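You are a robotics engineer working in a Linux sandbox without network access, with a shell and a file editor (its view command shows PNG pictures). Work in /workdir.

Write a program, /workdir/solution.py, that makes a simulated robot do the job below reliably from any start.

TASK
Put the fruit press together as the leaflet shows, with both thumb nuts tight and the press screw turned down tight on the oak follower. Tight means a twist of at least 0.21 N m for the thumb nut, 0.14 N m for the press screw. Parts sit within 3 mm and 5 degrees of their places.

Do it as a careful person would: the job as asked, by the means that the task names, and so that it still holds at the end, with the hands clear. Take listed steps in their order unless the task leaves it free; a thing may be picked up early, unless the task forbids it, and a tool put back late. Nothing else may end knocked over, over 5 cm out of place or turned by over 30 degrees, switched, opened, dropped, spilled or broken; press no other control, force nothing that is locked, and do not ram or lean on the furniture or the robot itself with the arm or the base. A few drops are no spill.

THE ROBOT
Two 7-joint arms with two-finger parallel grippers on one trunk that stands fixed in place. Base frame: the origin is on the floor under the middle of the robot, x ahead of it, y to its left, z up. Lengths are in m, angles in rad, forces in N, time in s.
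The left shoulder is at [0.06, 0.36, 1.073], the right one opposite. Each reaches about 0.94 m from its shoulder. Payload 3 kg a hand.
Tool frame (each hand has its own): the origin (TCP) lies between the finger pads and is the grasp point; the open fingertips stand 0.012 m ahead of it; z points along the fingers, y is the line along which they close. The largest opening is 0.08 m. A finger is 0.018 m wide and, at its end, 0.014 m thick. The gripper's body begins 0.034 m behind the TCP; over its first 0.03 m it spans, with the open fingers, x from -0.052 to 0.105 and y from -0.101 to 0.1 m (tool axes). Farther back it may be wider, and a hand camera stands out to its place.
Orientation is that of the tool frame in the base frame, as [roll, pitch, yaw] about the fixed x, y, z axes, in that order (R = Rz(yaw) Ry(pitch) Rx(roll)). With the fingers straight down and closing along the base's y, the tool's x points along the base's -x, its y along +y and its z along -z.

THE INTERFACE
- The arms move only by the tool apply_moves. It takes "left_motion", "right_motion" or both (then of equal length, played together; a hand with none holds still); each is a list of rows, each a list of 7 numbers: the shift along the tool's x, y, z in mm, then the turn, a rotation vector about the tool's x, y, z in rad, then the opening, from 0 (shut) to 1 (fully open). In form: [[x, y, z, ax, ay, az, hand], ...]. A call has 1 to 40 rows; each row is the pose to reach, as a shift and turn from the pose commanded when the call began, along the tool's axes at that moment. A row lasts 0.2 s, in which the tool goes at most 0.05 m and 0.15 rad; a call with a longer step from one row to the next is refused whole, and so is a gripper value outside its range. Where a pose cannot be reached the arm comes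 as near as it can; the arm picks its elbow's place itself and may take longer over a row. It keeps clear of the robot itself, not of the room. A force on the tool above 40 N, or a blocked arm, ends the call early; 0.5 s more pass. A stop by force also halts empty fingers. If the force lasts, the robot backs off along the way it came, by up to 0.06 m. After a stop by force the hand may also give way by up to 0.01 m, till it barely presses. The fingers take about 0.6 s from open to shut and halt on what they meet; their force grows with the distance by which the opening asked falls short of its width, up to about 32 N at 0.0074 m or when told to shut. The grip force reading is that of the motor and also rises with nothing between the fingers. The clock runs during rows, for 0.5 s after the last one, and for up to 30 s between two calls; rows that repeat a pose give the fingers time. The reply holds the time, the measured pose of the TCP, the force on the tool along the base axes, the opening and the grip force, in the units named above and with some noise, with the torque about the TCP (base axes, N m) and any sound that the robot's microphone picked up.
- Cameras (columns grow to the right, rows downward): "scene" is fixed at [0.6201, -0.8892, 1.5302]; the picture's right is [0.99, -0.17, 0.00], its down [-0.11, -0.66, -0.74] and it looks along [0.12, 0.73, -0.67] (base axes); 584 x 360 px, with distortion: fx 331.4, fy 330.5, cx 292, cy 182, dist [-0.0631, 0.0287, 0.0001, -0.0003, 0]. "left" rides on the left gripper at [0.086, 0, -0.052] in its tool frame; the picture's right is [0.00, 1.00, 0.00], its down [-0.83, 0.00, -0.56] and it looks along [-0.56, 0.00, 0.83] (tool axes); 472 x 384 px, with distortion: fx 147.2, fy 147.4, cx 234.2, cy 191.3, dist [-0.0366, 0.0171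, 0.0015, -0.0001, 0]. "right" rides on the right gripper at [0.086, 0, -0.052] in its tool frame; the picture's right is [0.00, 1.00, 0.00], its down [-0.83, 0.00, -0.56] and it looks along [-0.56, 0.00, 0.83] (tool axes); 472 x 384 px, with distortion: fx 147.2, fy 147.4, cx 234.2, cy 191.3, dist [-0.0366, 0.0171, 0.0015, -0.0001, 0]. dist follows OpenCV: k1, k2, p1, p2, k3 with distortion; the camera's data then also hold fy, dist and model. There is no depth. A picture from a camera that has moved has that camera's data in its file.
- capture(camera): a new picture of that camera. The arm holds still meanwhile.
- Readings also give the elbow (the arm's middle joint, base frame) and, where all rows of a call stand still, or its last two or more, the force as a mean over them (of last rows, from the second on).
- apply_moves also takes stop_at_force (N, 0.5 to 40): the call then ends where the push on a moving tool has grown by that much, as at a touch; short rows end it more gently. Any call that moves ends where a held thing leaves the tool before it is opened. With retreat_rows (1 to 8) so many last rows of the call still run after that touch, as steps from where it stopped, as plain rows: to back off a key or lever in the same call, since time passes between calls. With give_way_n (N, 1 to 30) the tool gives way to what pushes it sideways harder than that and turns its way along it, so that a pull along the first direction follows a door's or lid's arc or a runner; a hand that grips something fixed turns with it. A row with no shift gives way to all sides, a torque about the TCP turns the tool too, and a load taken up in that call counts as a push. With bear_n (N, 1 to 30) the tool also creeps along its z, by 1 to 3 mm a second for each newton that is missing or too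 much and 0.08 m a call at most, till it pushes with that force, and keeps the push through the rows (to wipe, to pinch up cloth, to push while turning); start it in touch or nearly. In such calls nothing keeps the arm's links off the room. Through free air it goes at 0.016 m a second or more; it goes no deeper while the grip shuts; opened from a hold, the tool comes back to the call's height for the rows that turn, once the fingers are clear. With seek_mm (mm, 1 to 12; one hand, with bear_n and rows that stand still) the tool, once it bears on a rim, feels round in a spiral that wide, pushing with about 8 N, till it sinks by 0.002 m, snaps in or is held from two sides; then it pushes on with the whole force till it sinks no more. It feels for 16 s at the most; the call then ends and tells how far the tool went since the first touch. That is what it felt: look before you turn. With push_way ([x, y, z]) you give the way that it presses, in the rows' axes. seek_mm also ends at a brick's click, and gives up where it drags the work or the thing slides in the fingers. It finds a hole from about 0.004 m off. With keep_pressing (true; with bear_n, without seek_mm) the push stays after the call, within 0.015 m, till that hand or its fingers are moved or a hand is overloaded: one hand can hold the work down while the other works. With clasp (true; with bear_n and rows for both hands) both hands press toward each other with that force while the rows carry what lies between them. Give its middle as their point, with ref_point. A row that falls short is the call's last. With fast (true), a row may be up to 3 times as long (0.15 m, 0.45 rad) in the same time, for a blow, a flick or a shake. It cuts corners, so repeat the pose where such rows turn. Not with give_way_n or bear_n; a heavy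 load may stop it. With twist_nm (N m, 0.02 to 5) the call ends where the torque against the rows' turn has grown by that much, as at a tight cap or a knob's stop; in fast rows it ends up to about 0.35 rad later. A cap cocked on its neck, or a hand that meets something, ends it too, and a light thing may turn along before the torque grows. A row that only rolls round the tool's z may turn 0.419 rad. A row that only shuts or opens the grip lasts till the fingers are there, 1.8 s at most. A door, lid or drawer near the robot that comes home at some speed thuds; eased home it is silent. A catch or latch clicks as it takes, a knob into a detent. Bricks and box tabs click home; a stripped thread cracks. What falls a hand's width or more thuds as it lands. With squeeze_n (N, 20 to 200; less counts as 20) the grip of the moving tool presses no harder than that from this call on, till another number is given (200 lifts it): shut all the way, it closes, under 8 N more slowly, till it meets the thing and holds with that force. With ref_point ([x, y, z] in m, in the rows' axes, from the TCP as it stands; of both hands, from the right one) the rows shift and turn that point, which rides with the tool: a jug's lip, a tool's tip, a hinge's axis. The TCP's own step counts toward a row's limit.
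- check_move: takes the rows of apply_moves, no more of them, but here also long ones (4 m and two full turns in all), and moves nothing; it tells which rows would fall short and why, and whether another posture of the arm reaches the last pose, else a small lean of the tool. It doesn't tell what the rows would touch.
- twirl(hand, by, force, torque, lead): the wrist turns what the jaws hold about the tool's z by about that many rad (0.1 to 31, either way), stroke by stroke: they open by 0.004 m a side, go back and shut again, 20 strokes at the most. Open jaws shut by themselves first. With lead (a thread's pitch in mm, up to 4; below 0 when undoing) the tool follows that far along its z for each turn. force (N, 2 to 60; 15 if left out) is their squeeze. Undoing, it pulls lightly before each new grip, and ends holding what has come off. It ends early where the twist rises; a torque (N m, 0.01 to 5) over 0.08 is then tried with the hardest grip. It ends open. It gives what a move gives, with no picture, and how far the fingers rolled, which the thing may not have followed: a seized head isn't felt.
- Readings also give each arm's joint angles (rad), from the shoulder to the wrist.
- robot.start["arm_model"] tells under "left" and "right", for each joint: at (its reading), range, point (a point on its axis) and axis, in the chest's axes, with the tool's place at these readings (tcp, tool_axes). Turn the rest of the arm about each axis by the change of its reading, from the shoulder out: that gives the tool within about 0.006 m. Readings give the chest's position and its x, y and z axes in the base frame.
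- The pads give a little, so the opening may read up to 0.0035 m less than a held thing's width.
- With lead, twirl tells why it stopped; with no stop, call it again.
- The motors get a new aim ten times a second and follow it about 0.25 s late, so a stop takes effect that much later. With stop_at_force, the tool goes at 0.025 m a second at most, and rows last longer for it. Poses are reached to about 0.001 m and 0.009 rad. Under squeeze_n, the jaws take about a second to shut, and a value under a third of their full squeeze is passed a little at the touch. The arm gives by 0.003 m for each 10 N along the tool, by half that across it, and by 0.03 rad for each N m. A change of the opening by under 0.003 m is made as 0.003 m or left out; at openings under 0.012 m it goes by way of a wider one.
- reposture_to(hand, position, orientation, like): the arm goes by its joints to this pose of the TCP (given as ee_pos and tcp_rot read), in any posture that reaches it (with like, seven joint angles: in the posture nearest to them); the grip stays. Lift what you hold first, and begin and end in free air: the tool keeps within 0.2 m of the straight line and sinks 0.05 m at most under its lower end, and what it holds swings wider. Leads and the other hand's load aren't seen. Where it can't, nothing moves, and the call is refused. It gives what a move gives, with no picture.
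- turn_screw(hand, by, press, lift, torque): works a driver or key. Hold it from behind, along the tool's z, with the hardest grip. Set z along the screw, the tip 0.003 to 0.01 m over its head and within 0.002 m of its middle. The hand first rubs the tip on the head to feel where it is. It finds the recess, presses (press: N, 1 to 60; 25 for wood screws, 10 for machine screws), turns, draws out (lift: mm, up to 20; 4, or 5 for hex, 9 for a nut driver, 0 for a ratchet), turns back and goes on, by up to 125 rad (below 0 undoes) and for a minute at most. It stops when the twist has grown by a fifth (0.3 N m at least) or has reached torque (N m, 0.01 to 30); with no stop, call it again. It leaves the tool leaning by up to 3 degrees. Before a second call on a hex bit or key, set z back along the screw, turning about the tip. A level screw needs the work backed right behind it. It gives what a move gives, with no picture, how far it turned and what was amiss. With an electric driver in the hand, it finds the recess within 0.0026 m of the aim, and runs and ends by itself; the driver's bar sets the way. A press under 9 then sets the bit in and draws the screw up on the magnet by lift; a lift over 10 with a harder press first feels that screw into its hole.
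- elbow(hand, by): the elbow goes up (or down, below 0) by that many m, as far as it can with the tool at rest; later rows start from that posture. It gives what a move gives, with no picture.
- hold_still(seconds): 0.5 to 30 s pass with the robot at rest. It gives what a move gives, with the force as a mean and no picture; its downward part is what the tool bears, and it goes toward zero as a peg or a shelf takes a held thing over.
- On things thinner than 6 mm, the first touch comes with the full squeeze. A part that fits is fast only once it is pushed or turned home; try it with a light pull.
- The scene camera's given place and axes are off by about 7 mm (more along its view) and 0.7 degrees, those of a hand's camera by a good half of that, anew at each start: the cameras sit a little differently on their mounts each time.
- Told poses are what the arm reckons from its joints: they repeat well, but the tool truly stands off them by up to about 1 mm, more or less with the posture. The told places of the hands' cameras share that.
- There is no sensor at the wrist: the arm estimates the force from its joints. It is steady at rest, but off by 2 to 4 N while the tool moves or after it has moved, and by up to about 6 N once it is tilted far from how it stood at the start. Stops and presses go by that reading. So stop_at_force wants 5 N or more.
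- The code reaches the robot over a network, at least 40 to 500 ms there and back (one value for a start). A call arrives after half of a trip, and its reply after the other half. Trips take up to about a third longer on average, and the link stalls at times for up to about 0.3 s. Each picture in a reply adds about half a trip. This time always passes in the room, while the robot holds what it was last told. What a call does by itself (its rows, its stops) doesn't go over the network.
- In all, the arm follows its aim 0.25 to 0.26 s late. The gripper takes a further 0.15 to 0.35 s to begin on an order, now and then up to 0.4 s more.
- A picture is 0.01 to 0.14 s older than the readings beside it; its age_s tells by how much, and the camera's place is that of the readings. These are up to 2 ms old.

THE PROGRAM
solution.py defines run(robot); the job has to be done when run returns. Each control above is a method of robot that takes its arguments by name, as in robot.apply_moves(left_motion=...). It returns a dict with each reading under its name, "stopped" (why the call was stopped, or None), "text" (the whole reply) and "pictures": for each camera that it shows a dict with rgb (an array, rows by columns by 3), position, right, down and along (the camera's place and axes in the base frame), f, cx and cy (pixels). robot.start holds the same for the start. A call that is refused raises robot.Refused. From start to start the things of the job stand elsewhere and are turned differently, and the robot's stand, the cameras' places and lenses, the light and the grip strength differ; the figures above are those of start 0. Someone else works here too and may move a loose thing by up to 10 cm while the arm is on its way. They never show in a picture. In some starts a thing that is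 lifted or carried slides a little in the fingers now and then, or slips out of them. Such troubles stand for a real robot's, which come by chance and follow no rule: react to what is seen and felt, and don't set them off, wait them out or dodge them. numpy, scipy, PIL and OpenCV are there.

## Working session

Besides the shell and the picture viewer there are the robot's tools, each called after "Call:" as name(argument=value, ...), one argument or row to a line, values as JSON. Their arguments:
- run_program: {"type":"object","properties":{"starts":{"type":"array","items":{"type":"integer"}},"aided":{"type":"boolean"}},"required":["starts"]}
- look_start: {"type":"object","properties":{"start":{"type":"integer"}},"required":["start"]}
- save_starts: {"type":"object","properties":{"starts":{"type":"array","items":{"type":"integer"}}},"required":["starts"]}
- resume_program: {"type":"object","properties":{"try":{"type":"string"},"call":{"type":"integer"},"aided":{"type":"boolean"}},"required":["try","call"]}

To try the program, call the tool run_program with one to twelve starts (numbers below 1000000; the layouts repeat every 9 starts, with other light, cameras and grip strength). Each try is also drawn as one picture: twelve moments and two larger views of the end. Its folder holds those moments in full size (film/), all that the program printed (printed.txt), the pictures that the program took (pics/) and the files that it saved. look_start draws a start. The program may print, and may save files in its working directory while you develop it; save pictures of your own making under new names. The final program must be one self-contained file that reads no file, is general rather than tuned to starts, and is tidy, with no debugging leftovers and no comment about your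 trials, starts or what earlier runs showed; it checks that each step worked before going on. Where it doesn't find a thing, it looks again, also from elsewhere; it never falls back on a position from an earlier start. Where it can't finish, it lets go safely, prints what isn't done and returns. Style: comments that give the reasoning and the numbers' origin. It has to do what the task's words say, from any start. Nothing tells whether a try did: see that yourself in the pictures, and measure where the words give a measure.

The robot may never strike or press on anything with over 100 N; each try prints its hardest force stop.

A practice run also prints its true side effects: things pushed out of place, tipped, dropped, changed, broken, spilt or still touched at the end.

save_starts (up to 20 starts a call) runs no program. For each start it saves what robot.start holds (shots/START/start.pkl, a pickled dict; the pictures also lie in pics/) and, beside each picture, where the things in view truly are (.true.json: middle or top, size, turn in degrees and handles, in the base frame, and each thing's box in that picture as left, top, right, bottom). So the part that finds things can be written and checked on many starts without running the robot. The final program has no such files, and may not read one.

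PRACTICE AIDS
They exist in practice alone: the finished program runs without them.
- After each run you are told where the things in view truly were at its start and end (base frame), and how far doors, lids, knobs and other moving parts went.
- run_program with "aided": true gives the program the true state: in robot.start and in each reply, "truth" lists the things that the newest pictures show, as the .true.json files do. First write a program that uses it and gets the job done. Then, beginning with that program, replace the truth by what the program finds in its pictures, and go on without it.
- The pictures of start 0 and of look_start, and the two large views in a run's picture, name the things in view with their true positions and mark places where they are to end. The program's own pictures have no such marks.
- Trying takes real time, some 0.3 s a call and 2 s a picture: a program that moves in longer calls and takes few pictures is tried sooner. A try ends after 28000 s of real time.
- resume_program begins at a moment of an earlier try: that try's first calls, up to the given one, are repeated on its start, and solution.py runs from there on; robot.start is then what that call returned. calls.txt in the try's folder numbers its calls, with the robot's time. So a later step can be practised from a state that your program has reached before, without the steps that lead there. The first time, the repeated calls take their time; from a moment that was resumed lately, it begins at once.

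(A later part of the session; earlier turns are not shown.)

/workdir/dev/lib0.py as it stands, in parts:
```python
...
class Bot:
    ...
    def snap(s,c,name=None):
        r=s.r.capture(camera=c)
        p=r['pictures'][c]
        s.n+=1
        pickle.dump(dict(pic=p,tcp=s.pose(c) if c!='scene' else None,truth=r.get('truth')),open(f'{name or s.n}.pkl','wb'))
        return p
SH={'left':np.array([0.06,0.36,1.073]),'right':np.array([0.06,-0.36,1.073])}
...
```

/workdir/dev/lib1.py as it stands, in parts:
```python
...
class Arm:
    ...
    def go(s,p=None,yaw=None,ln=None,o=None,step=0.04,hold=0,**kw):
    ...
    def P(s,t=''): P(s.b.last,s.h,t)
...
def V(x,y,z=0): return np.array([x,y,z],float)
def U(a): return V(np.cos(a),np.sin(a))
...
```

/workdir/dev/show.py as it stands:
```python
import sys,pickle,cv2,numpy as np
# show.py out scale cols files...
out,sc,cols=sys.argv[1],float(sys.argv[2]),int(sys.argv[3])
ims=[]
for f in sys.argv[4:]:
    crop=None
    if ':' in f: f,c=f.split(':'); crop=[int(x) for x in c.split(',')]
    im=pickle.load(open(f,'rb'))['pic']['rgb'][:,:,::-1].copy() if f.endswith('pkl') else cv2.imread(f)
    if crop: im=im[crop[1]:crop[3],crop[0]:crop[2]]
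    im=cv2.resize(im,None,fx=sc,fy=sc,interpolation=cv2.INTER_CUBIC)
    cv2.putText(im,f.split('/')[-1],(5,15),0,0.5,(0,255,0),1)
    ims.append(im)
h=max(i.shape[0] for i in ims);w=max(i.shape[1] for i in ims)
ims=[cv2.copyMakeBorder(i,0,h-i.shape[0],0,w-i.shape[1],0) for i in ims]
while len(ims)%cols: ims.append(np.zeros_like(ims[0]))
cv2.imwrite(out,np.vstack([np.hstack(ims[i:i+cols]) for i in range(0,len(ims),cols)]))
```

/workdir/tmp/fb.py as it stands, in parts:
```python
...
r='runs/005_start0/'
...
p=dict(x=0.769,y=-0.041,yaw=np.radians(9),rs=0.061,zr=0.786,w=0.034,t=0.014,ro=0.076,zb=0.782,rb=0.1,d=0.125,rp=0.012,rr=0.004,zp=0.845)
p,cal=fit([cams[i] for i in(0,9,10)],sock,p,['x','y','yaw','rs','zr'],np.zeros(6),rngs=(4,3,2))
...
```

Call:
resume_program(
  try="012_start0",
  call=125,
)

```text
start 0: the program ran to its end; ended at 304 s after 32 calls; force stops 1, the hardest at 40 N; side effects: none; picture: runs/013_start0/film.png
truly, at the start (base frame, m): press base middle [0.753, -0.043, 0.843], turned -81.0 degrees; pierced drain disc middle [0.91, 0.425, 0.748], turned -96.0 degrees; basket stave middle [0.627, 0.289, 0.8], turned -99.0 degrees; basket stave middle [0.616, 0.228, 0.8], turned -99.0 degrees; basket stave middle [0.678, 0.281, 0.8], turned -99.0 degrees; basket stave middle [0.668, 0.22, 0.8], turned -99.0 degrees; basket stave middle [0.729, 0.272, 0.8], turned -99.0 degrees; basket stave middle [0.719, 0.211, 0.8], turned -99.0 degrees; basket stave middle [0.631, -0.271, 0.8], turned -84.0 degrees; basket stave middle [0.638, -0.333, 0.8], turned -84.0 degrees; basket stave middle [0.683, -0.266, 0.8], turned -84.0 degrees; basket stave middle [0.689, -0.327, 0.8], turned -84.0 degrees; basket stave middle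 [0.734, -0.26, 0.8], turned -84.0 degrees; black hoop middle [0.88, 0.216, 0.75], turned -91.0 degrees; oak follower middle [0.87, -0.297, 0.799], turned -83.0 degrees; red crossbar middle [0.838, -0.424, 0.753], turned 0.0 degrees
truly, at the end (base frame, m): press base middle [0.668, -0.047, 0.843], turned -79.0 degrees; pierced drain disc middle [0.684, -0.043, 0.778], turned -98.0 degrees; basket stave middle [0.63, -0.004, 0.822], turned -128.0 degrees; basket stave middle [0.66, 0.018, 0.822], turned 20.0 degrees; basket stave middle [0.617, -0.038, 0.822], turned -95.0 degrees; basket stave middle [0.73, 0.001, 0.822], turned -46.0 degrees; basket stave middle [0.624, -0.075, 0.822], turned -62.0 degrees; basket stave middle [0.697, 0.02, 0.822], turned -13.0 degrees; basket stave middle [0.744, -0.068, 0.822], turned -111.0 degrees; basket stave middle [0.686, -0.11, 0.822], turned -177.0 degrees; basket stave middle [0.721, -0.098, 0.822], turned -144.0 degrees; basket stave middle [0.747, -0.031, 0.822], turned -79.0 degrees; basket stave middle [0.65, -0.102, 0.822], turned 151.0 degrees; black hoop middle [0.88, 0.216, 0.75], turned -91.0 degrees; oak follower middle [0.87, -0.297, 0.799], turned -83.0 degrees; red crossbar middle [0.838, -0.424, 0.753], turned 0.0 degrees
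STOP stopped in row 3 (right hand): it sank and bears again, or is held from two sides; the commanded pose is now the measured one
seek 259.6 [0.6533, -0.1, 0.8657] [-3.119, 0.0, 2.629] [1.4, 0.2, -0.9] [-0.01, -0.06, 0.25] 0.0119 32.0 stopped in row 3 (right hand): it sank and bears again, or is held from two sides; the com
]
right_mean force: [1.12, -1.66, 6.89]
right_ft_torque: [-0.01, -0.06, 0.25]
right_gripper_width: 0.0119
right_finger_force: 32.0
right_joint angles: [0.314, 0.569, 0.11, 1.815, -0.101, 0.782, 0.993]
right_elbow: [0.2851, -0.277, 1.2949]
right joints allow a turn about the tool's z of: [1.571, -5.061]
the right tool went since the first touch: [0.0036, 0.0, -0.0182]
chest position: [0.0001, -0.0003, 1.073]
chest axes: [[1.0, 0.0, 0.0], [0.0, 1.0, 0.0], [0.0, 0.0, 1.0]]
stopped in row 3 (right hand): it sank and bears again, or is held from two sides; the commanded pose is now the measured one
STOP stopped in row 3 (left hand): the force on the tool passed its limit at 40 N (the readings are from after the stop); the commanded pose is now the measured one
seek 284.6 [0.7307, 0.0009, 0.8814] [-3.141, -0.023, 2.339] [0.2, 0.9, 0.7] [-0.1, 0.03, 0.17] 0.0119 32.3 stopped in row 3 (left hand): the force on the tool passed its limit at 40 N (the readings
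_gripper_width: 0.0795
right_finger_force: 0.1
right_joint angles: [-0.007, -0.145, -0.075, 2.295, -0.007, 0.988, -0.077]
right_elbow: [0.096, -0.3659, 1.398]
left joints allow a turn about the tool's z of: [3.665, -2.443]
the left tool went since the first touch: [0.0004, -0.0003, -0.0022]
chest position: [0.0001, -0.0003, 1.073]
chest axes: [[1.0, 0.0001, 0.0], [-0.0001, 1.0, 0.0], [0.0, 0.0, 1.0]]
stops so far: 1, the hardest at 40 N
stopped in row 3 (left hand): the force on the tool passed its limit at 40 N (the readings are from after the stop); the commanded pose is now the measured one
```

```bash
cd /workdir; r=runs/013_start0; python dev/show.py tmp/a.png 3 3 $r/s1a.pkl:140,90,330,300 $r/s1b.pkl:140,90,330,300 $r/s1c.pkl:140,90,330,300 $r/s1d.pkl:140,90,330,300 $r/s1e.pkl:140,90,330,300 $r/s7.pkl:140,90,330,300; python dev/show.py tmp/b.png 3 2 $r/st.pkl:110,60,360,280 $r/h0.pkl:110,60,360,280 $r/h1.pkl:20,0,270,220 $r/h2.pkl:110,0,360,220; tail -5 $r/calls.txt
```

```text
153 297.7 s apply_moves
154 297.9 s capture
155 300.6 s apply_moves
156 300.8 s capture
157 303.9 s apply_moves
```

View /workdir/tmp/a.png

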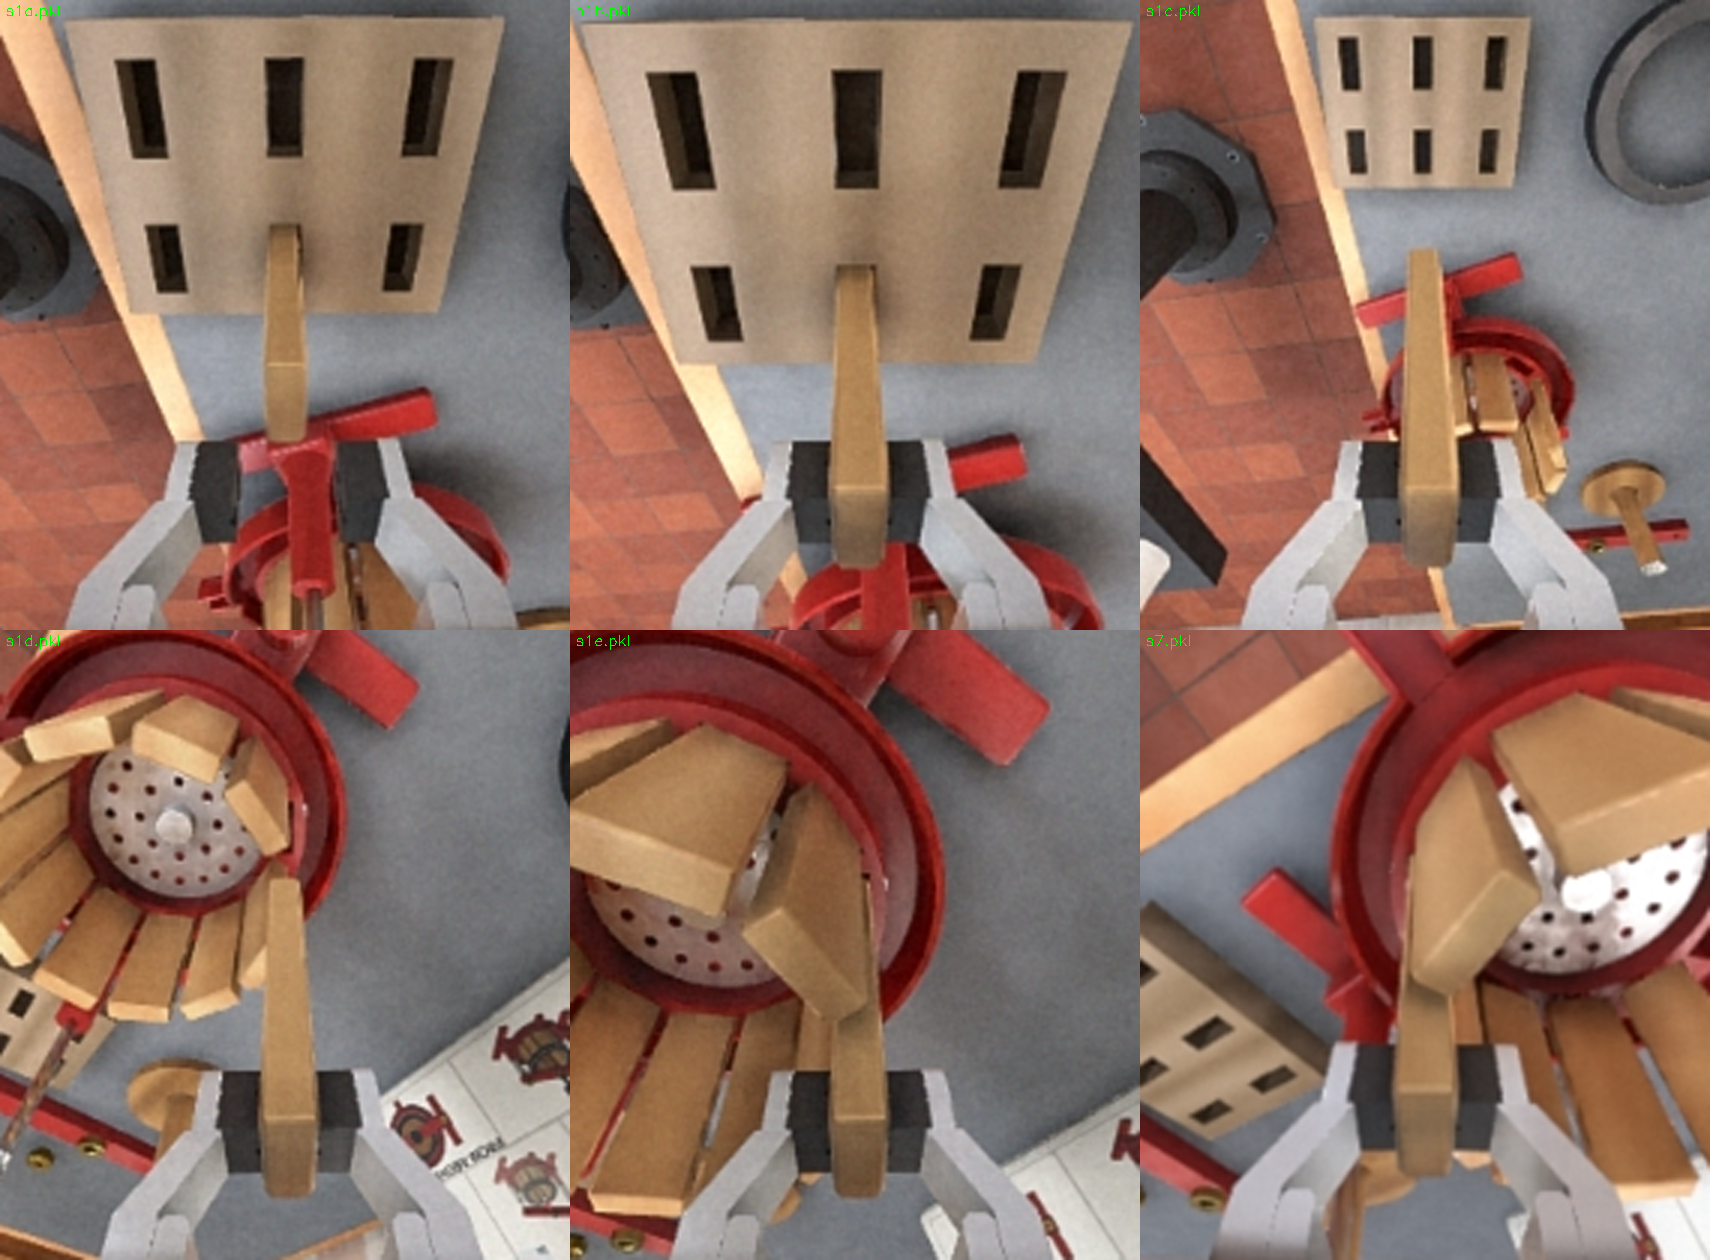

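View /workdir/tmp/b.png

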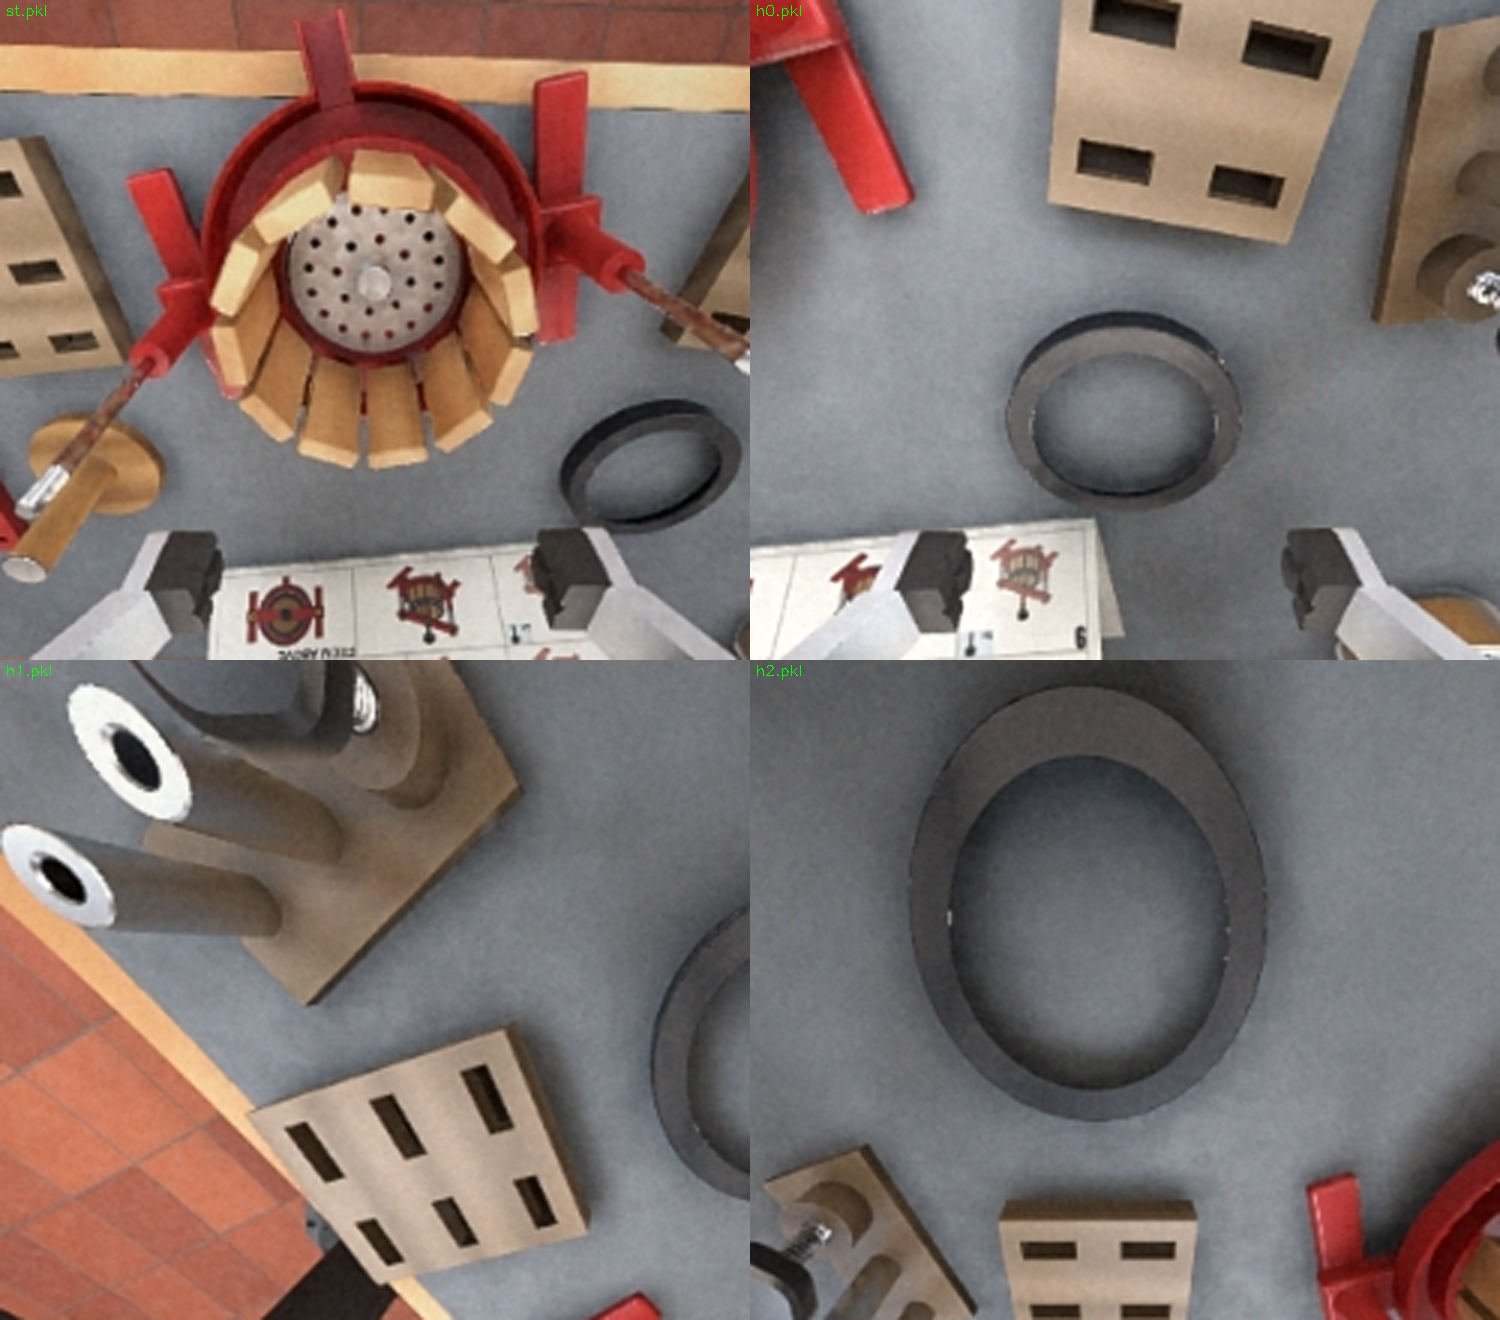

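```bash
cd /workdir; cat > dev/e9.py <<'E'
def run(robot):
    b=Bot(robot); Rr=Arm(b,'right'); Ll=Arm(b,'left')
    A=V(0.68245,-0.04414); by=0.19943
    def peck(arm,T,z0,z1,name,pts=((0,0),(1,0),(-1,0),(0,1),(0,-1),(1,1),(-1,-1),(1,-1),(-1,1)),d=0.0015,f=7,ok=0.006):
        for i,j in pts:
            Q=T+V(i*d,j*d)
            arm.go(Q+Z*z0); arm.go(Q+Z*z1,stop_at_force=f,step=0.003); arm.P(f'{name} {i} {j}')
            if arm.p[2]<z0-0.004-ok: return
            if (i,j)==(0,0): b.snap(arm.h,name+'_miss')
            arm.go(Q+Z*z0)
    a=Ll; H=V(0.8804,0.2157); az=-0.174; g=-0.0686*U(az)
    a.go(H+g+Z*0.90,az-np.pi/2,(0,0),o=0.45); a.go(H+g+Z*0.79); b.snap('left','h3'); a.go(H+g+Z*0.763,step=0.015); a.go(o=0); a.P('hoop'); b.snap('left','h4')
    a.go(H+g+Z*0.80,step=0.01); a.go(H+g+Z*1.0); b.snap('left','h5')
    az2=by-0.6; g=-0.0686*U(az2)
    a.go(A+g+Z*1.0,az2-np.pi/2); a.go(A+g+Z*0.91); b.snap('left','h6')
    peck(a,A+g,0.902,0.872,'hoop')
    b.snap('left','h7'); a.go(o=0.35); a.go(a.p+Z*0.03); b.snap('left','h8'); a.go(a.p+Z*0.08); a.go(A+Z*1.0,0,(0,0),o=1); b.snap('left','h9'); a.go(V(0.6,0.35,1.02))
    a=Rr; F=V(0.8705,-0.2966); th=0.25; az=0.08
    a.go(F+Z*0.95-0.02*U(az),az,th*U(az)[:2],o=0.7); b.snap('right','f0'); a.go(F+Z*0.89); b.snap('right','f1'); a.go(F+Z*0.847); a.go(o=0); a.P('foll'); b.snap('right','f2')
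    a.go(F+Z*0.88,step=0.01); a.go(F+Z*1.07-0.05*U(az)); b.snap('right','f3'); a.go(A+Z*1.07,0.3,th*U(0.3)[:2]); a.go(A+Z*1.0); b.snap('right','f4')
    peck(a,A,0.989,0.87,'foll',ok=0.03); b.snap('right','f5')
    a.go(o=0.6); a.go(A+Z*1.0); b.snap('right','f6'); a.go(V(0.6,-0.4,1.02),0,(0,0),o=1)
    a=Ll
    for n,S,sg,th in((0,V(0.7242,0.3909),-1,0.45),(1,V(0.6808,0.3849),1,0.2)):
        T=A+0.125*sg*U(by+np.pi/2); az=0.1; az2=np.arctan2(*(T-SH['left'])[1::-1])
        if n==0: az=0.1-np.pi/2
        a.go(S+Z*0.93,az,th*U(az)[:2],o=0.45); a.go(S+Z*0.86); b.snap('left',f'v{n}0'); a.go(S+Z*0.822,step=0.015); a.go(o=0); a.P('sleeve'); b.snap('left',f'v{n}1')
        a.go(S+Z*0.87,step=0.01); a.go(S+Z*1.04); b.snap('left',f'v{n}2'); a.go(T+Z*1.04,az2,th*U(az2)[:2]); a.go(T+Z*1.022); b.snap('left',f'v{n}3')
        peck(a,T,1.020,0.917,f'sl{n}',ok=0.02); b.snap('left',f'v{n}4')
        a.go(o=0.45); a.go(a.p+Z*0.08); b.snap('left',f'v{n}5')
    a.go(V(0.6,0.35,1.02),0,(0,0))
    a=Rr; B=V(0.838,-0.4237); th=0.15
    a.go(B+Z*0.9-0.03*U(0),0,th*U(0)[:2],o=0.7); b.snap('right','b0'); a.go(B+Z*0.80); b.snap('right','b1'); a.go(B+Z*0.757,step=0.015); a.go(o=0); a.P('bar'); b.snap('right','b2')
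    a.go(B+Z*0.80,step=0.01); a.go(B+Z*1.0-0.03*U(0)); b.snap('right','b3'); y=by+np.pi/2
    a.go(A+Z*1.0,y,th*U(y)[:2]); a.go(A+Z*0.972); b.snap('right','b4')
    peck(a,A,0.967,0.92,'bar',ok=0.015); b.snap('right','b5')
    a.go(o=0.6); a.go(A+Z*1.0); b.snap('right','b6'); a.go(A+Z*1.02,0,(0,0),o=1); b.snap('right','b7'); a.go(V(0.6,-0.4,1.02),0,(0,0),o=1)
E
cat dev/lib0.py dev/lib1.py dev/e9.py > solution.py
```

```text
(no output)
```

Call:
resume_program(
  try="013_start0",
  call=157,
)

```text
start 0: the program ran to its end; ended at 444 s after 101 calls; force stops 1, the hardest at 54 N; side effects: none; picture: runs/014_start0/film.png
truly, at the start (base frame, m): press base middle [0.753, -0.043, 0.843], turned -81.0 degrees; pierced drain disc middle [0.91, 0.425, 0.748], turned -96.0 degrees; basket stave middle [0.627, 0.289, 0.8], turned -99.0 degrees; basket stave middle [0.616, 0.228, 0.8], turned -99.0 degrees; basket stave middle [0.678, 0.281, 0.8], turned -99.0 degrees; basket stave middle [0.668, 0.22, 0.8], turned -99.0 degrees; basket stave middle [0.729, 0.272, 0.8], turned -99.0 degrees; basket stave middle [0.719, 0.211, 0.8], turned -99.0 degrees; basket stave middle [0.631, -0.271, 0.8], turned -84.0 degrees; basket stave middle [0.638, -0.333, 0.8], turned -84.0 degrees; basket stave middle [0.683, -0.266, 0.8], turned -84.0 degrees; basket stave middle [0.689, -0.327, 0.8], turned -84.0 degrees; basket stave middle [0.734, -0.26, 0.8], turned -84.0 degrees; black hoop middle [0.88, 0.216, 0.75], turned -91.0 degrees; oak follower middle [0.87, -0.297, 0.799], turned -83.0 degrees; red crossbar middle [0.838, -0.424, 0.753], turned 0.0 degrees
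truly, at the end (base frame, m): press base middle [0.668, -0.047, 0.843], turned -79.0 degrees; basket stave middle [0.631, -0.005, 0.823], turned -128.0 degrees; basket stave middle [0.661, 0.018, 0.822], turned 20.0 degrees; basket stave middle [0.617, -0.038, 0.822], turned -95.0 degrees; basket stave middle [0.73, 0.001, 0.823], turned -46.0 degrees; basket stave middle [0.624, -0.075, 0.822], turned -62.0 degrees; basket stave middle [0.698, 0.02, 0.822], turned -13.0 degrees; basket stave middle [0.744, -0.068, 0.822], turned -111.0 degrees; basket stave middle [0.686, -0.11, 0.823], turned -176.0 degrees; basket stave middle [0.721, -0.098, 0.822], turned -144.0 degrees; basket stave middle [0.747, -0.031, 0.822], turned -78.0 degrees; basket stave middle [0.65, -0.102, 0.822], turned 151.0 degrees; black hoop middle [0.683, -0.045, 0.868], turned -104.0 degrees; oak follower middle [0.683, -0.044, 0.847], turned -71.0 degrees; red crossbar middle [0.837, -0.427, 0.753], turned 1.0 degrees; spacer sleeve middle [0.657, 0.078, 0.876], turned -111.0 degrees
-0.0168, 0.8911] [3.133, 0.0, 1.162] [-0.2, 0.0, -0.3] [-0.22, 0.24, 0.12] 0.0172 32.3 stopped in row 6 (left hand): the force on the tool changed by as much as was asked; the c
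OFF [ 0.682 -0.044  1.   ] [-0.0024 -0.0003  0.0001] 0.668
OFF [0.6  0.35 1.02] [-0.0001  0.0002  0.0024] 0.478
foll 338.1 [0.8708, -0.2965, 0.847] [3.14, 0.246, -3.06] [2.2, -0.1, -1.1] [0.11, 0.05, 0.24] 0.03 32.5 
foll 0 0 353.8 [0.6832, -0.0438, 0.8947] [3.138, 0.248, -2.843] [1.5, -0.4, -0.9] [0.09, 0.02, 0.3] 0.03 32.0 stopped in row 34 (right hand): the force on the tool changed by as much as was asked; the
OFF [0.724 0.391 0.93 ] [ 0.0008 -0.0003  0.0034] 0.58
OFF [0.724 0.391 0.86 ] [0.0014 0.0004 0.004 ] 0.579
STOP stopped in row 3 (left hand): the force on the tool passed its limit at 54 N (the readings are from after the stop); the commanded pose is now the measured one
sleeve 366.9 [0.7309, 0.3938, 0.8528] [3.093, 0.448, 1.64] [-1.2, 0.8, 1.4] [-0.01, 0.02, 0.27] 0.0 22.3 
OFF [0.724 0.391 1.04 ] [ 0.0004  0.0023 -0.0007] 0.59
OFF [ 0.707 -0.167  1.04 ] [0.002  0.0026 0.0012] 0.675
OFF [ 0.707 -0.167  1.022] [0.0006 0.0014 0.0016] 0.672
OFF [ 0.707 -0.167  1.02 ] [0.0004 0.0015 0.0017] 0.672
sl0 0 0 382.6 [0.708, -0.1651, 0.9606] [-3.134, 0.448, 2.461] [1.4, 2.7, 3.1] [-0.1, 0.32, 0.02] 0.0 22.5 stopped in row 23 (left hand): the force on the tool changed by as much as was asked; the 
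OFF [ 0.707 -0.167  1.041] [ 0.0007  0.002  -0.0002] 0.675
OFF [0.681 0.385 0.93 ] [-0.0005  0.0012 -0.0027] 0.496
OFF [0.681 0.385 0.86 ] [-0.0005  0.0014 -0.0026] 0.495
OFF [0.681 0.385 0.822] [ 0.0001  0.0006 -0.0027] 0.498
OFF [0.681 0.385 0.822] [ 0.      0.0005 -0.0027] 0.498
sleeve 393.0 [0.6808, 0.3854, 0.8193] [-3.136, 0.192, -3.037] [0.6, 1.2, 2.2] [-0.12, 0.39, 0.18] 0.0218 32.2 
OFF [0.681 0.385 0.87 ] [-0.0006  0.0015 -0.0026] 0.494
OFF [0.681 0.385 1.04 ] [ 0.0001  0.0017 -0.0024] 0.517
OFF [0.658 0.078 0.917] [-0.0004  0.0009 -0.0018] 0.534
sl1 0 0 408.7 [0.6573, 0.0793, 0.9152] [-3.138, 0.198, 2.704] [-1.7, -1.4, 0.6] [-0.07, 0.1, 0.09] 0.0218 31.4 
OFF [0.658 0.078 0.997] [ 0.0007  0.0018 -0.0012] 0.544
OFF [0.6  0.35 1.02] [ 0.0003  0.0023 -0.0018] 0.478
bar 420.4 [0.8377, -0.4248, 0.7578] [-3.14, 0.155, 3.138] [0.0, -0.9, 0.9] [0.16, 0.22, 0.13] 0.034 32.0 
STOP stopped in row 5 (right hand): the held thing left the tool; the commanded pose is now the measured one
bar 0 0 434.6 [0.6829, -0.0442, 0.92] [3.141, 0.146, -1.376] [0.4, 0.0, 1.2] [0.05, -0.03, 0.33] 0.0 25.1
```

```bash
cd /workdir; r=runs/014_start0; head -8 $r/printed.txt | cut -c1-200; python dev/show.py tmp/a.png 1.7 4 $r/{h3,h5,h6,h7,h8,h9,f1,f3,f4,f5,f6,v10}.pkl:100,60,370,300;  python dev/show.py tmp/b.png 1.7 4 $r/{v11,v12,v13,v14,v15,b0,b1,b2,b3,b4,b6,b7}.pkl:100,60,370,300; tail -24 $r/calls.txt | tr '\n' ';'
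```

```text
hoop 310.6 [0.8132, 0.228, 0.7625] [-3.141, -0.007, 1.391] [0.3, 0.6, 0.9] [-0.14, 0.16, 0.08] 0.0172 32.1 
OFF [ 0.619 -0.017  1.   ] [-0.0023  0.0002 -0.0022] 0.602
OFF [ 0.619 -0.017  0.91 ] [-0.0014  0.001  -0.0022] 0.588
OFF [ 0.619 -0.017  0.902] [-0.0012  0.0011 -0.0021] 0.588
hoop 0 0 320.8 [0.6183, -0.0168, 0.8911] [3.133, 0.0, 1.162] [-0.2, 0.0, -0.3] [-0.22, 0.24, 0.12] 0.0172 32.3 stopped in row 6 (left hand): the force on the tool changed by as much as was asked; the 
OFF [ 0.682 -0.044  1.   ] [-0.0024 -0.0003  0.0001] 0.668
OFF [0.6  0.35 1.02] [-0.0001  0.0002  0.0024] 0.478
foll 338.1 [0.8708, -0.2965, 0.847] [3.14, 0.246, -3.06] [2.2, -0.1, -1.1] [0.11, 0.05, 0.24] 0.03 32.5 
235 411.2 s capture;236 413.3 s apply_moves;237 415.5 s apply_moves;238 415.7 s capture;239 417.2 s apply_moves;240 417.3 s capture;241 418.7 s apply_moves;242 420.4 s apply_moves;243 420.7 s capture;244 422.6 s apply_moves;245 424.5 s apply_moves;246 424.6 s capture;247 428.5 s apply_moves;248 429.6 s apply_moves;249 429.8 s capture;250 430.7 s apply_moves;251 434.6 s apply_moves;252 434.8 s capture;253 436.1 s apply_moves;254 437.1 s apply_moves;255 437.3 s capture;256 440.9 s apply_moves;257 441.0 s capture;258 443.7 s apply_moves;
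```

View /workdir/tmp/a.png

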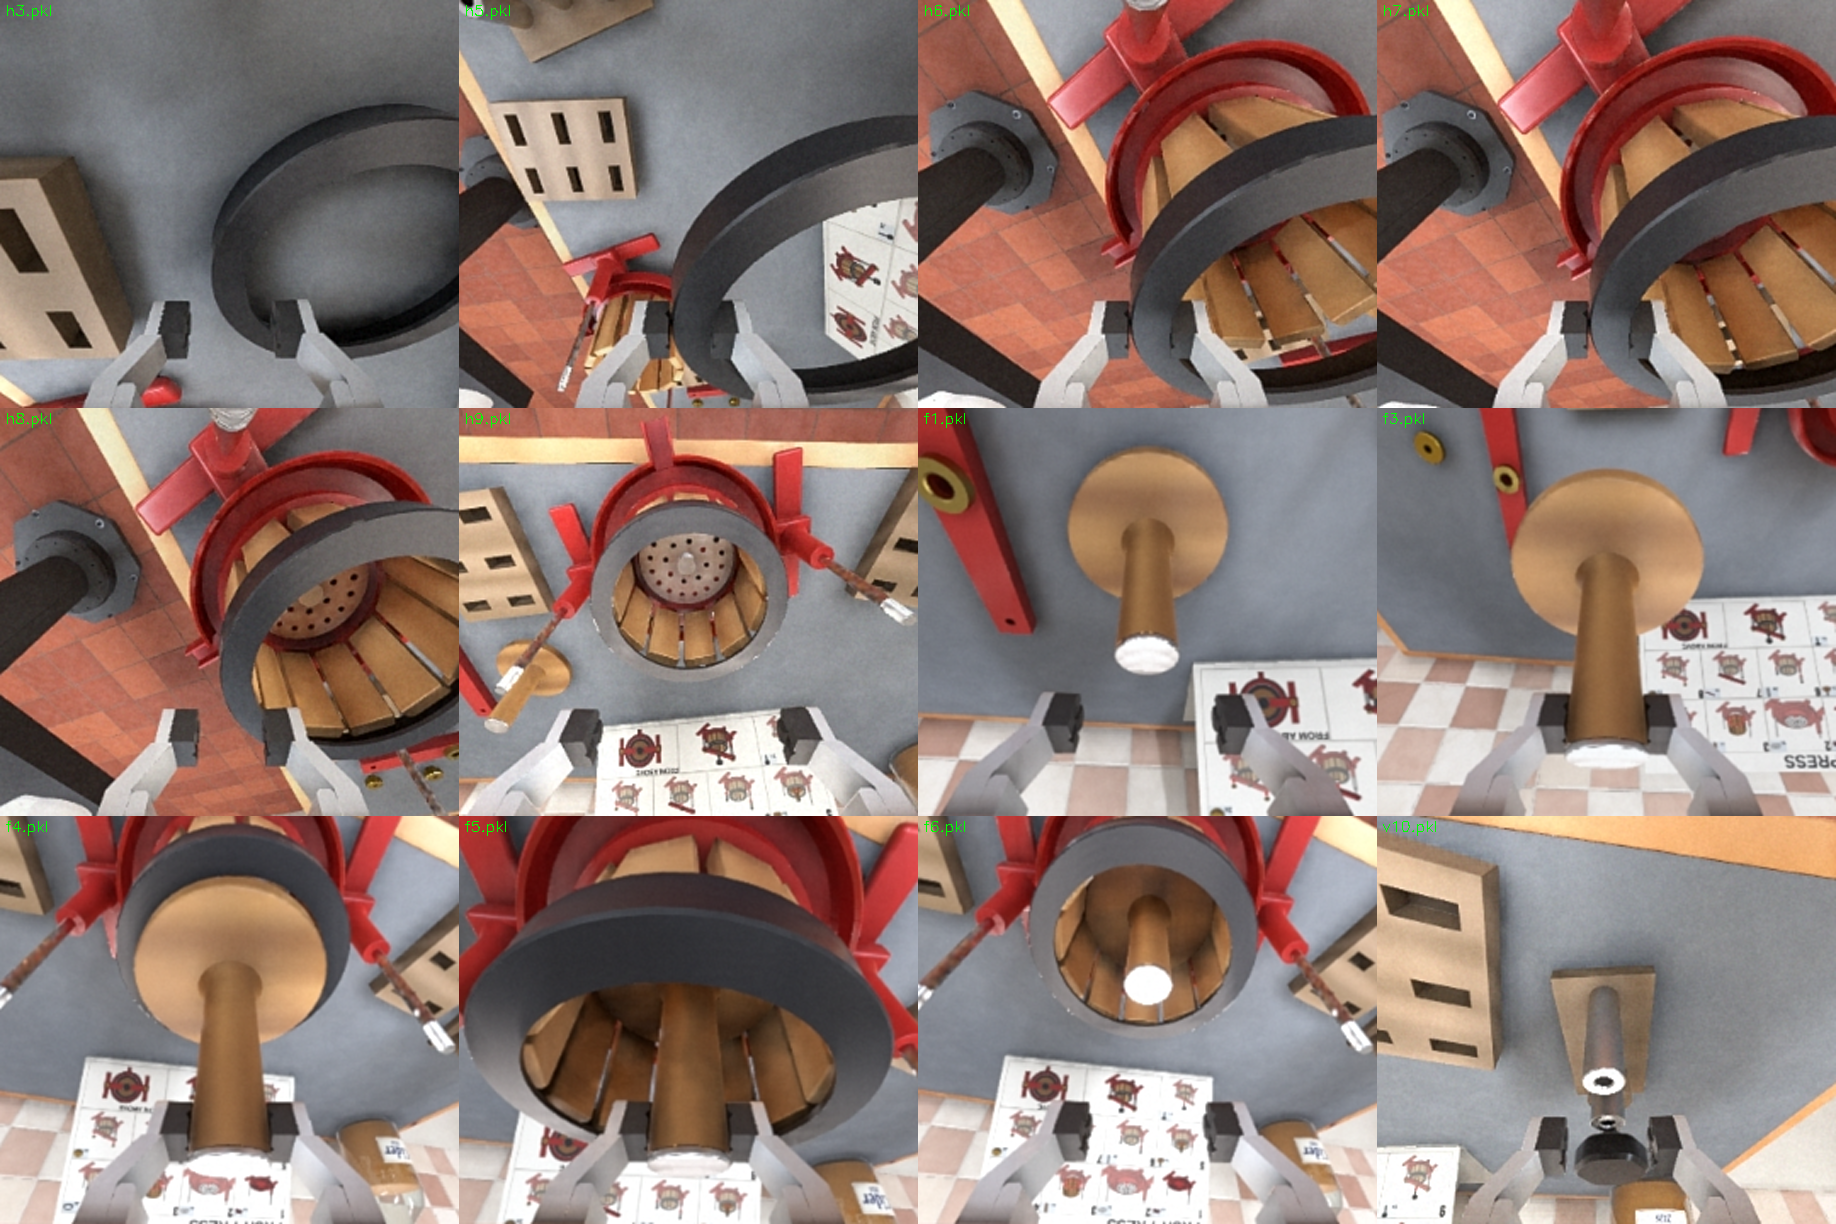

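View /workdir/tmp/b.png

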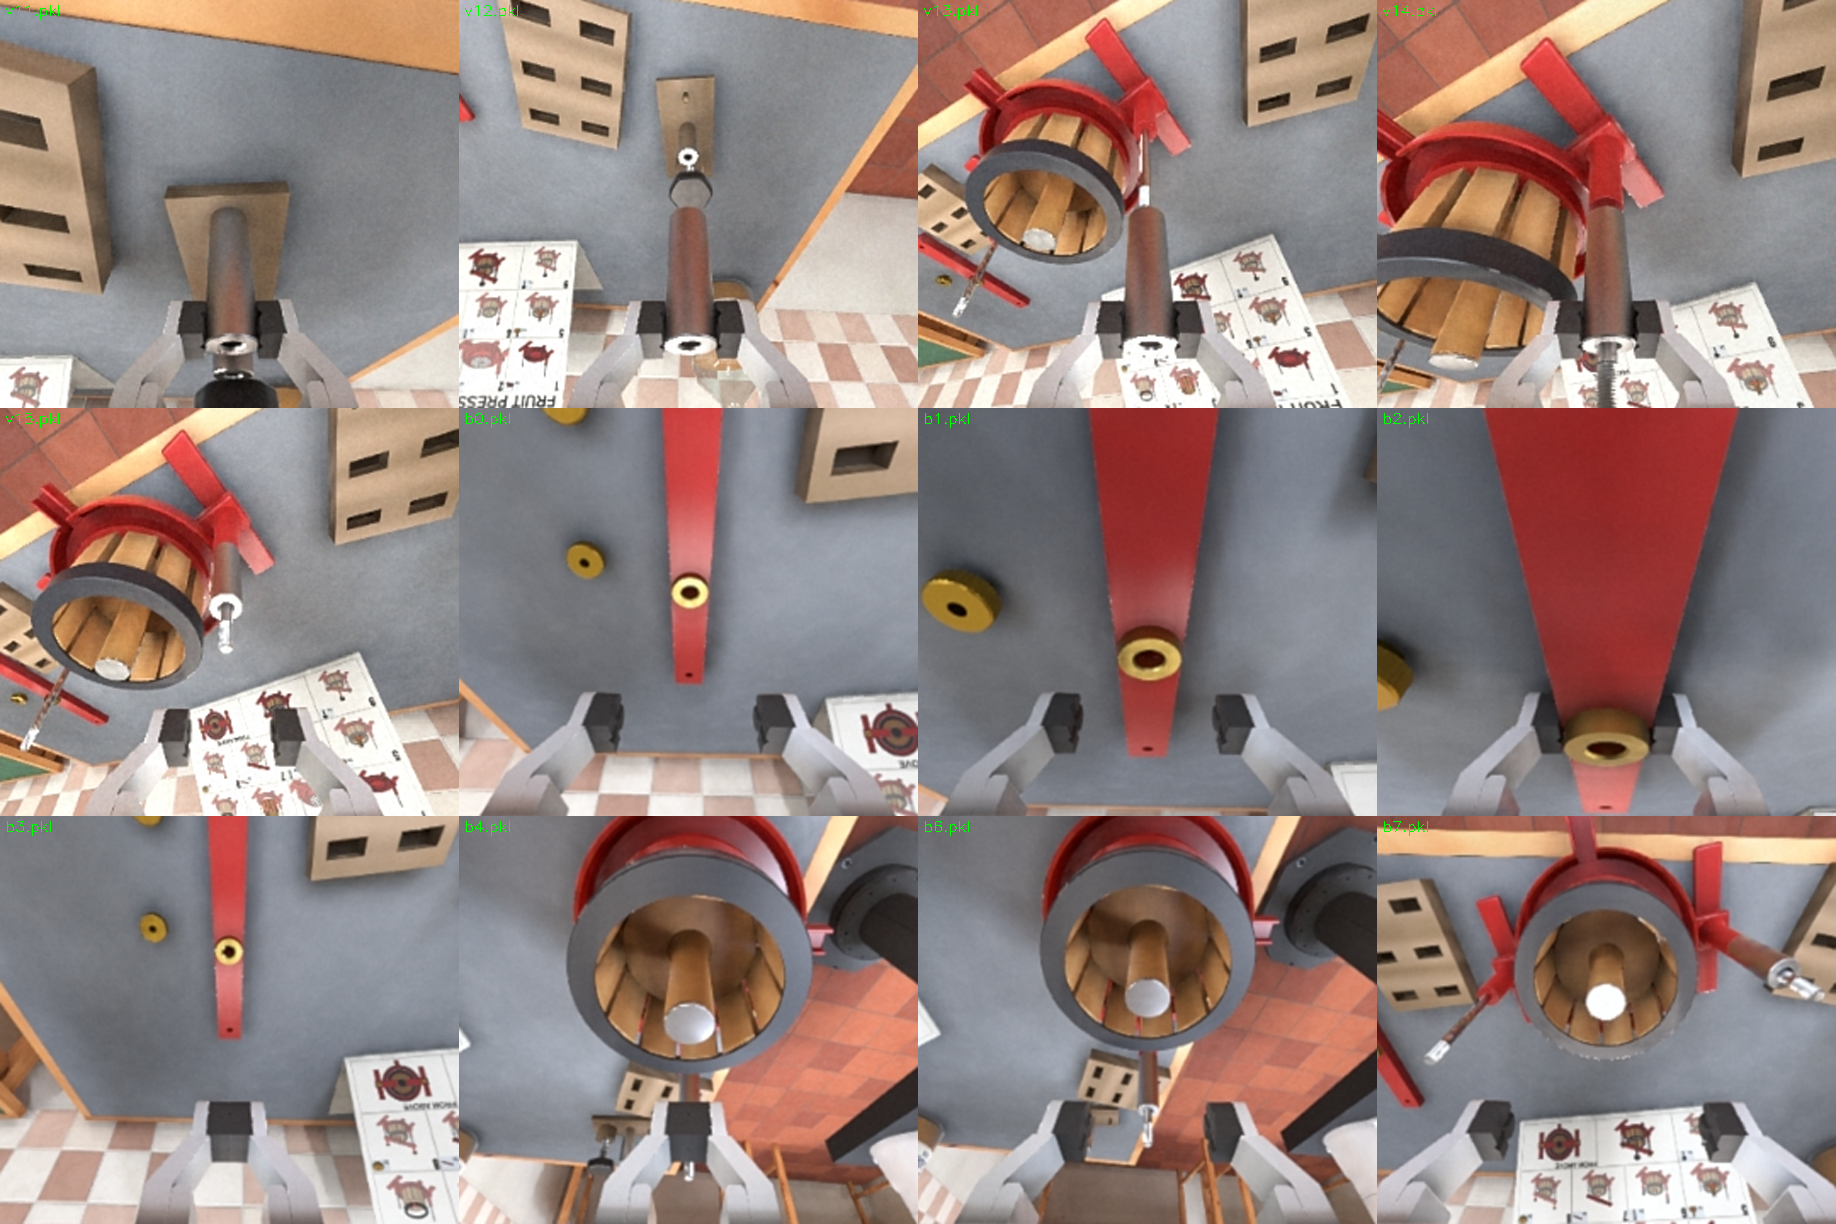

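```bash
cd /workdir; cat > dev/e10.py <<'E'
def run(robot):
    b=Bot(robot); Rr=Arm(b,'right'); Ll=Arm(b,'left')
    A=V(0.68245,-0.04414); by=0.19943
    def peck(arm,T,z0,z1,name,pts=((0,0),(1,0),(-1,0),(0,1),(0,-1),(1,1),(-1,-1),(1,-1),(-1,1)),d=0.0015,f=7,ok=0.006):
        for i,j in pts:
            Q=T+V(i*d,j*d)
            arm.go(Q+Z*z0); arm.go(Q+Z*z1,stop_at_force=f,step=0.003); arm.P(f'{name} {i} {j}')
            if arm.p[2]<z0-0.004-ok: return
            if (i,j)==(0,0): b.snap(arm.h,name+'_miss')
            arm.go(Q+Z*z0)
    a=Ll
    for n,S,sg,th in((0,V(0.7242,0.3909),-1,0.45),):
        T=A+0.125*sg*U(by+np.pi/2); az=0.1; az2=np.arctan2(*(T-SH['left'])[1::-1])
        a.go(S+Z*0.93,az,th*U(az)[:2],o=0.45); a.go(S+Z*0.86); b.snap('left',f'v{n}0'); a.go(S+Z*0.82,step=0.015); a.go(o=0); a.P('sleeve'); b.snap('left',f'v{n}1')
        a.go(S+Z*0.87,step=0.01); a.go(S+Z*1.04); b.snap('left',f'v{n}2'); a.go(T+Z*1.04,az2,th*U(az2)[:2]); a.go(T+Z*1.022); b.snap('left',f'v{n}3')
        peck(a,T,1.018,0.915,f'sl{n}',ok=0.02); b.snap('left',f'v{n}4')
        a.go(o=0.45); a.go(a.p+Z*0.08); b.snap('left',f'v{n}5')
    a.go(V(0.6,0.35,1.02),0,(0,0))
    a=Rr; B=V(0.8372,-0.427); th=0.15
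    a.go(B+Z*0.9-0.03*U(0),0.017,th*U(0.017)[:2],o=0.7); a.go(B+Z*0.80); b.snap('right','b1'); a.go(B+Z*0.755,step=0.015); a.go(o=0); a.P('bar'); b.snap('right','b2')
    a.go(B+Z*0.80,step=0.01); a.P('lift'); b.snap('right','b2b'); r=a.go(B+Z*1.0-0.03*U(0)); a.P('lift'); b.snap('right','b3'); y=by+np.pi/2
    if r['stopped']: print(r['text']); return
    a.go(A+Z*1.0,y,th*U(y)[:2]); a.go(A+Z*0.972); b.snap('right','b4')
    peck(a,A,0.965,0.92,'bar',ok=0.015); b.snap('right','b5')
    a.go(o=0.6); a.go(A+Z*1.0); b.snap('right','b6'); a.go(A+Z*1.02,0,(0,0),o=1); b.snap('right','b7')
    N=V(0.7105,-0.497); T=A-0.125*U(by+np.pi/2)
    a.go(N+Z*1.0,0,(0,0),o=0.6); a.go(N+Z*0.79); b.snap('right','n0'); a.go(N+Z*0.755,step=0.015); a.go(o=0); a.P('nut'); b.snap('right','n1')
    a.go(N+Z*0.79,step=0.01); a.go(N+Z*1.0); b.snap('right','n2'); a.go(T+Z*1.0); a.go(T+Z*0.968); b.snap('right','n3')
    a.go(T+Z*0.95,stop_at_force=6,step=0.002); a.P('nut on'); b.snap('right','n4')
E
cat dev/lib0.py dev/lib1.py dev/e10.py > solution.py
```

```text
(no output)
```

Call:
resume_program(
  try="014_start0",
  call=258,
)

```text
start 0: the program ran to its end; ended at 515 s after 54 calls; force stops 2, the hardest at 54 N; side effects: press nut0 is still touched; picture: runs/015_start0/film.png
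truly, at the start (base frame, m): press base middle [0.753, -0.043, 0.843], turned -81.0 degrees; pierced drain disc middle [0.91, 0.425, 0.748], turned -96.0 degrees; basket stave middle [0.627, 0.289, 0.8], turned -99.0 degrees; basket stave middle [0.616, 0.228, 0.8], turned -99.0 degrees; basket stave middle [0.678, 0.281, 0.8], turned -99.0 degrees; basket stave middle [0.668, 0.22, 0.8], turned -99.0 degrees; basket stave middle [0.729, 0.272, 0.8], turned -99.0 degrees; basket stave middle [0.719, 0.211, 0.8], turned -99.0 degrees; basket stave middle [0.631, -0.271, 0.8], turned -84.0 degrees; basket stave middle [0.638, -0.333, 0.8], turned -84.0 degrees; basket stave middle [0.683, -0.266, 0.8], turned -84.0 degrees; basket stave middle [0.689, -0.327, 0.8], turned -84.0 degrees; basket stave middle [0.734, -0.26, 0.8], turned -84.0 degrees; black hoop middle [0.88, 0.216, 0.75], turned -91.0 degrees; oak follower middle [0.87, -0.297, 0.799], turned -83.0 degrees; red crossbar middle [0.838, -0.424, 0.753], turned 0.0 degrees
truly, at the end (base frame, m): press base middle [0.668, -0.047, 0.843], turned -79.0 degrees; basket stave middle [0.631, -0.005, 0.823], turned -127.0 degrees; basket stave middle [0.661, 0.018, 0.822], turned 20.0 degrees; basket stave middle [0.617, -0.038, 0.822], turned -95.0 degrees; basket stave middle [0.73, 0.001, 0.823], turned -46.0 degrees; basket stave middle [0.624, -0.075, 0.822], turned -62.0 degrees; basket stave middle [0.698, 0.02, 0.822], turned -13.0 degrees; basket stave middle [0.744, -0.068, 0.822], turned -111.0 degrees; basket stave middle [0.686, -0.11, 0.823], turned -176.0 degrees; basket stave middle [0.721, -0.098, 0.822], turned -144.0 degrees; basket stave middle [0.747, -0.031, 0.822], turned -78.0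 degrees; basket stave middle [0.65, -0.102, 0.822], turned 151.0 degrees; black hoop middle [0.683, -0.045, 0.868], turned -104.0 degrees; oak follower middle [0.683, -0.044, 0.847], turned -71.0 degrees; red crossbar middle [0.774, -0.276, 0.78], turned 55.0 degrees; spacer sleeve middle [0.657, 0.078, 0.876], turned -107.0 degrees
sleeve 449.4 [0.7239, 0.3904, 0.8198] [-3.14, 0.452, -3.042] [0.8, 2.0, 1.2] [-0.16, 0.14, 0.1] 0.0218 32.1 
sl0 0 0 466.6 [0.7064, -0.1664, 0.9147] [-3.141, 0.449, 2.459] [-0.7, 2.2, 0.1] [-0.18, 0.15, 0.18] 0.0215 32.0 
STOP stopped in row 3 (right hand): the force on the tool passed its limit at 40 N (the readings are from after the stop); the commanded pose is now the measured one
bar 479.0 [0.8377, -0.4268, 0.7859] [-3.138, 0.15, -3.128] [1.8, 1.0, -0.5] [0.06, 0.01, 0.2] 0.0175 32.2 
lift 480.3 [0.8367, -0.4272, 0.7998] [-3.138, 0.146, -3.128] [2.0, 0.8, -4.8] [-0.08, -0.11, 0.1] 0.0175 31.4 
lift 482.4 [0.8076, -0.4266, 0.999] [-3.138, 0.145, -3.128] [1.8, 0.0, -4.9] [0.05, 0.02, 0.29] 0.0175 31.8 
STOP stopped in row 7 (right hand): the held thing left the tool; the commanded pose is now the measured one
bar 0 0 491.3 [0.682, -0.0441, 0.92] [-3.133, 0.096, -2.335] [1.1, -0.6, 0.8] [0.05, 0.05, 0.22] 0.0 22.9 
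nut 504.9 [0.7104, -0.4974, 0.7551] [3.141, -0.004, -3.141] [1.2, -0.5, 0.4] [0.04, 0.05, 0.16] 0.0294 31.9 
nut on 515.1 [0.7075, -0.1665, 0.9526] [3.141, -0.004, -3.141] [0.0, 0.0, 0.0] [0.02, -0.21, 0.3] 0.0294 31.8 stopped in row 10 (right hand): the force on the tool changed by as much as was asked; the
```

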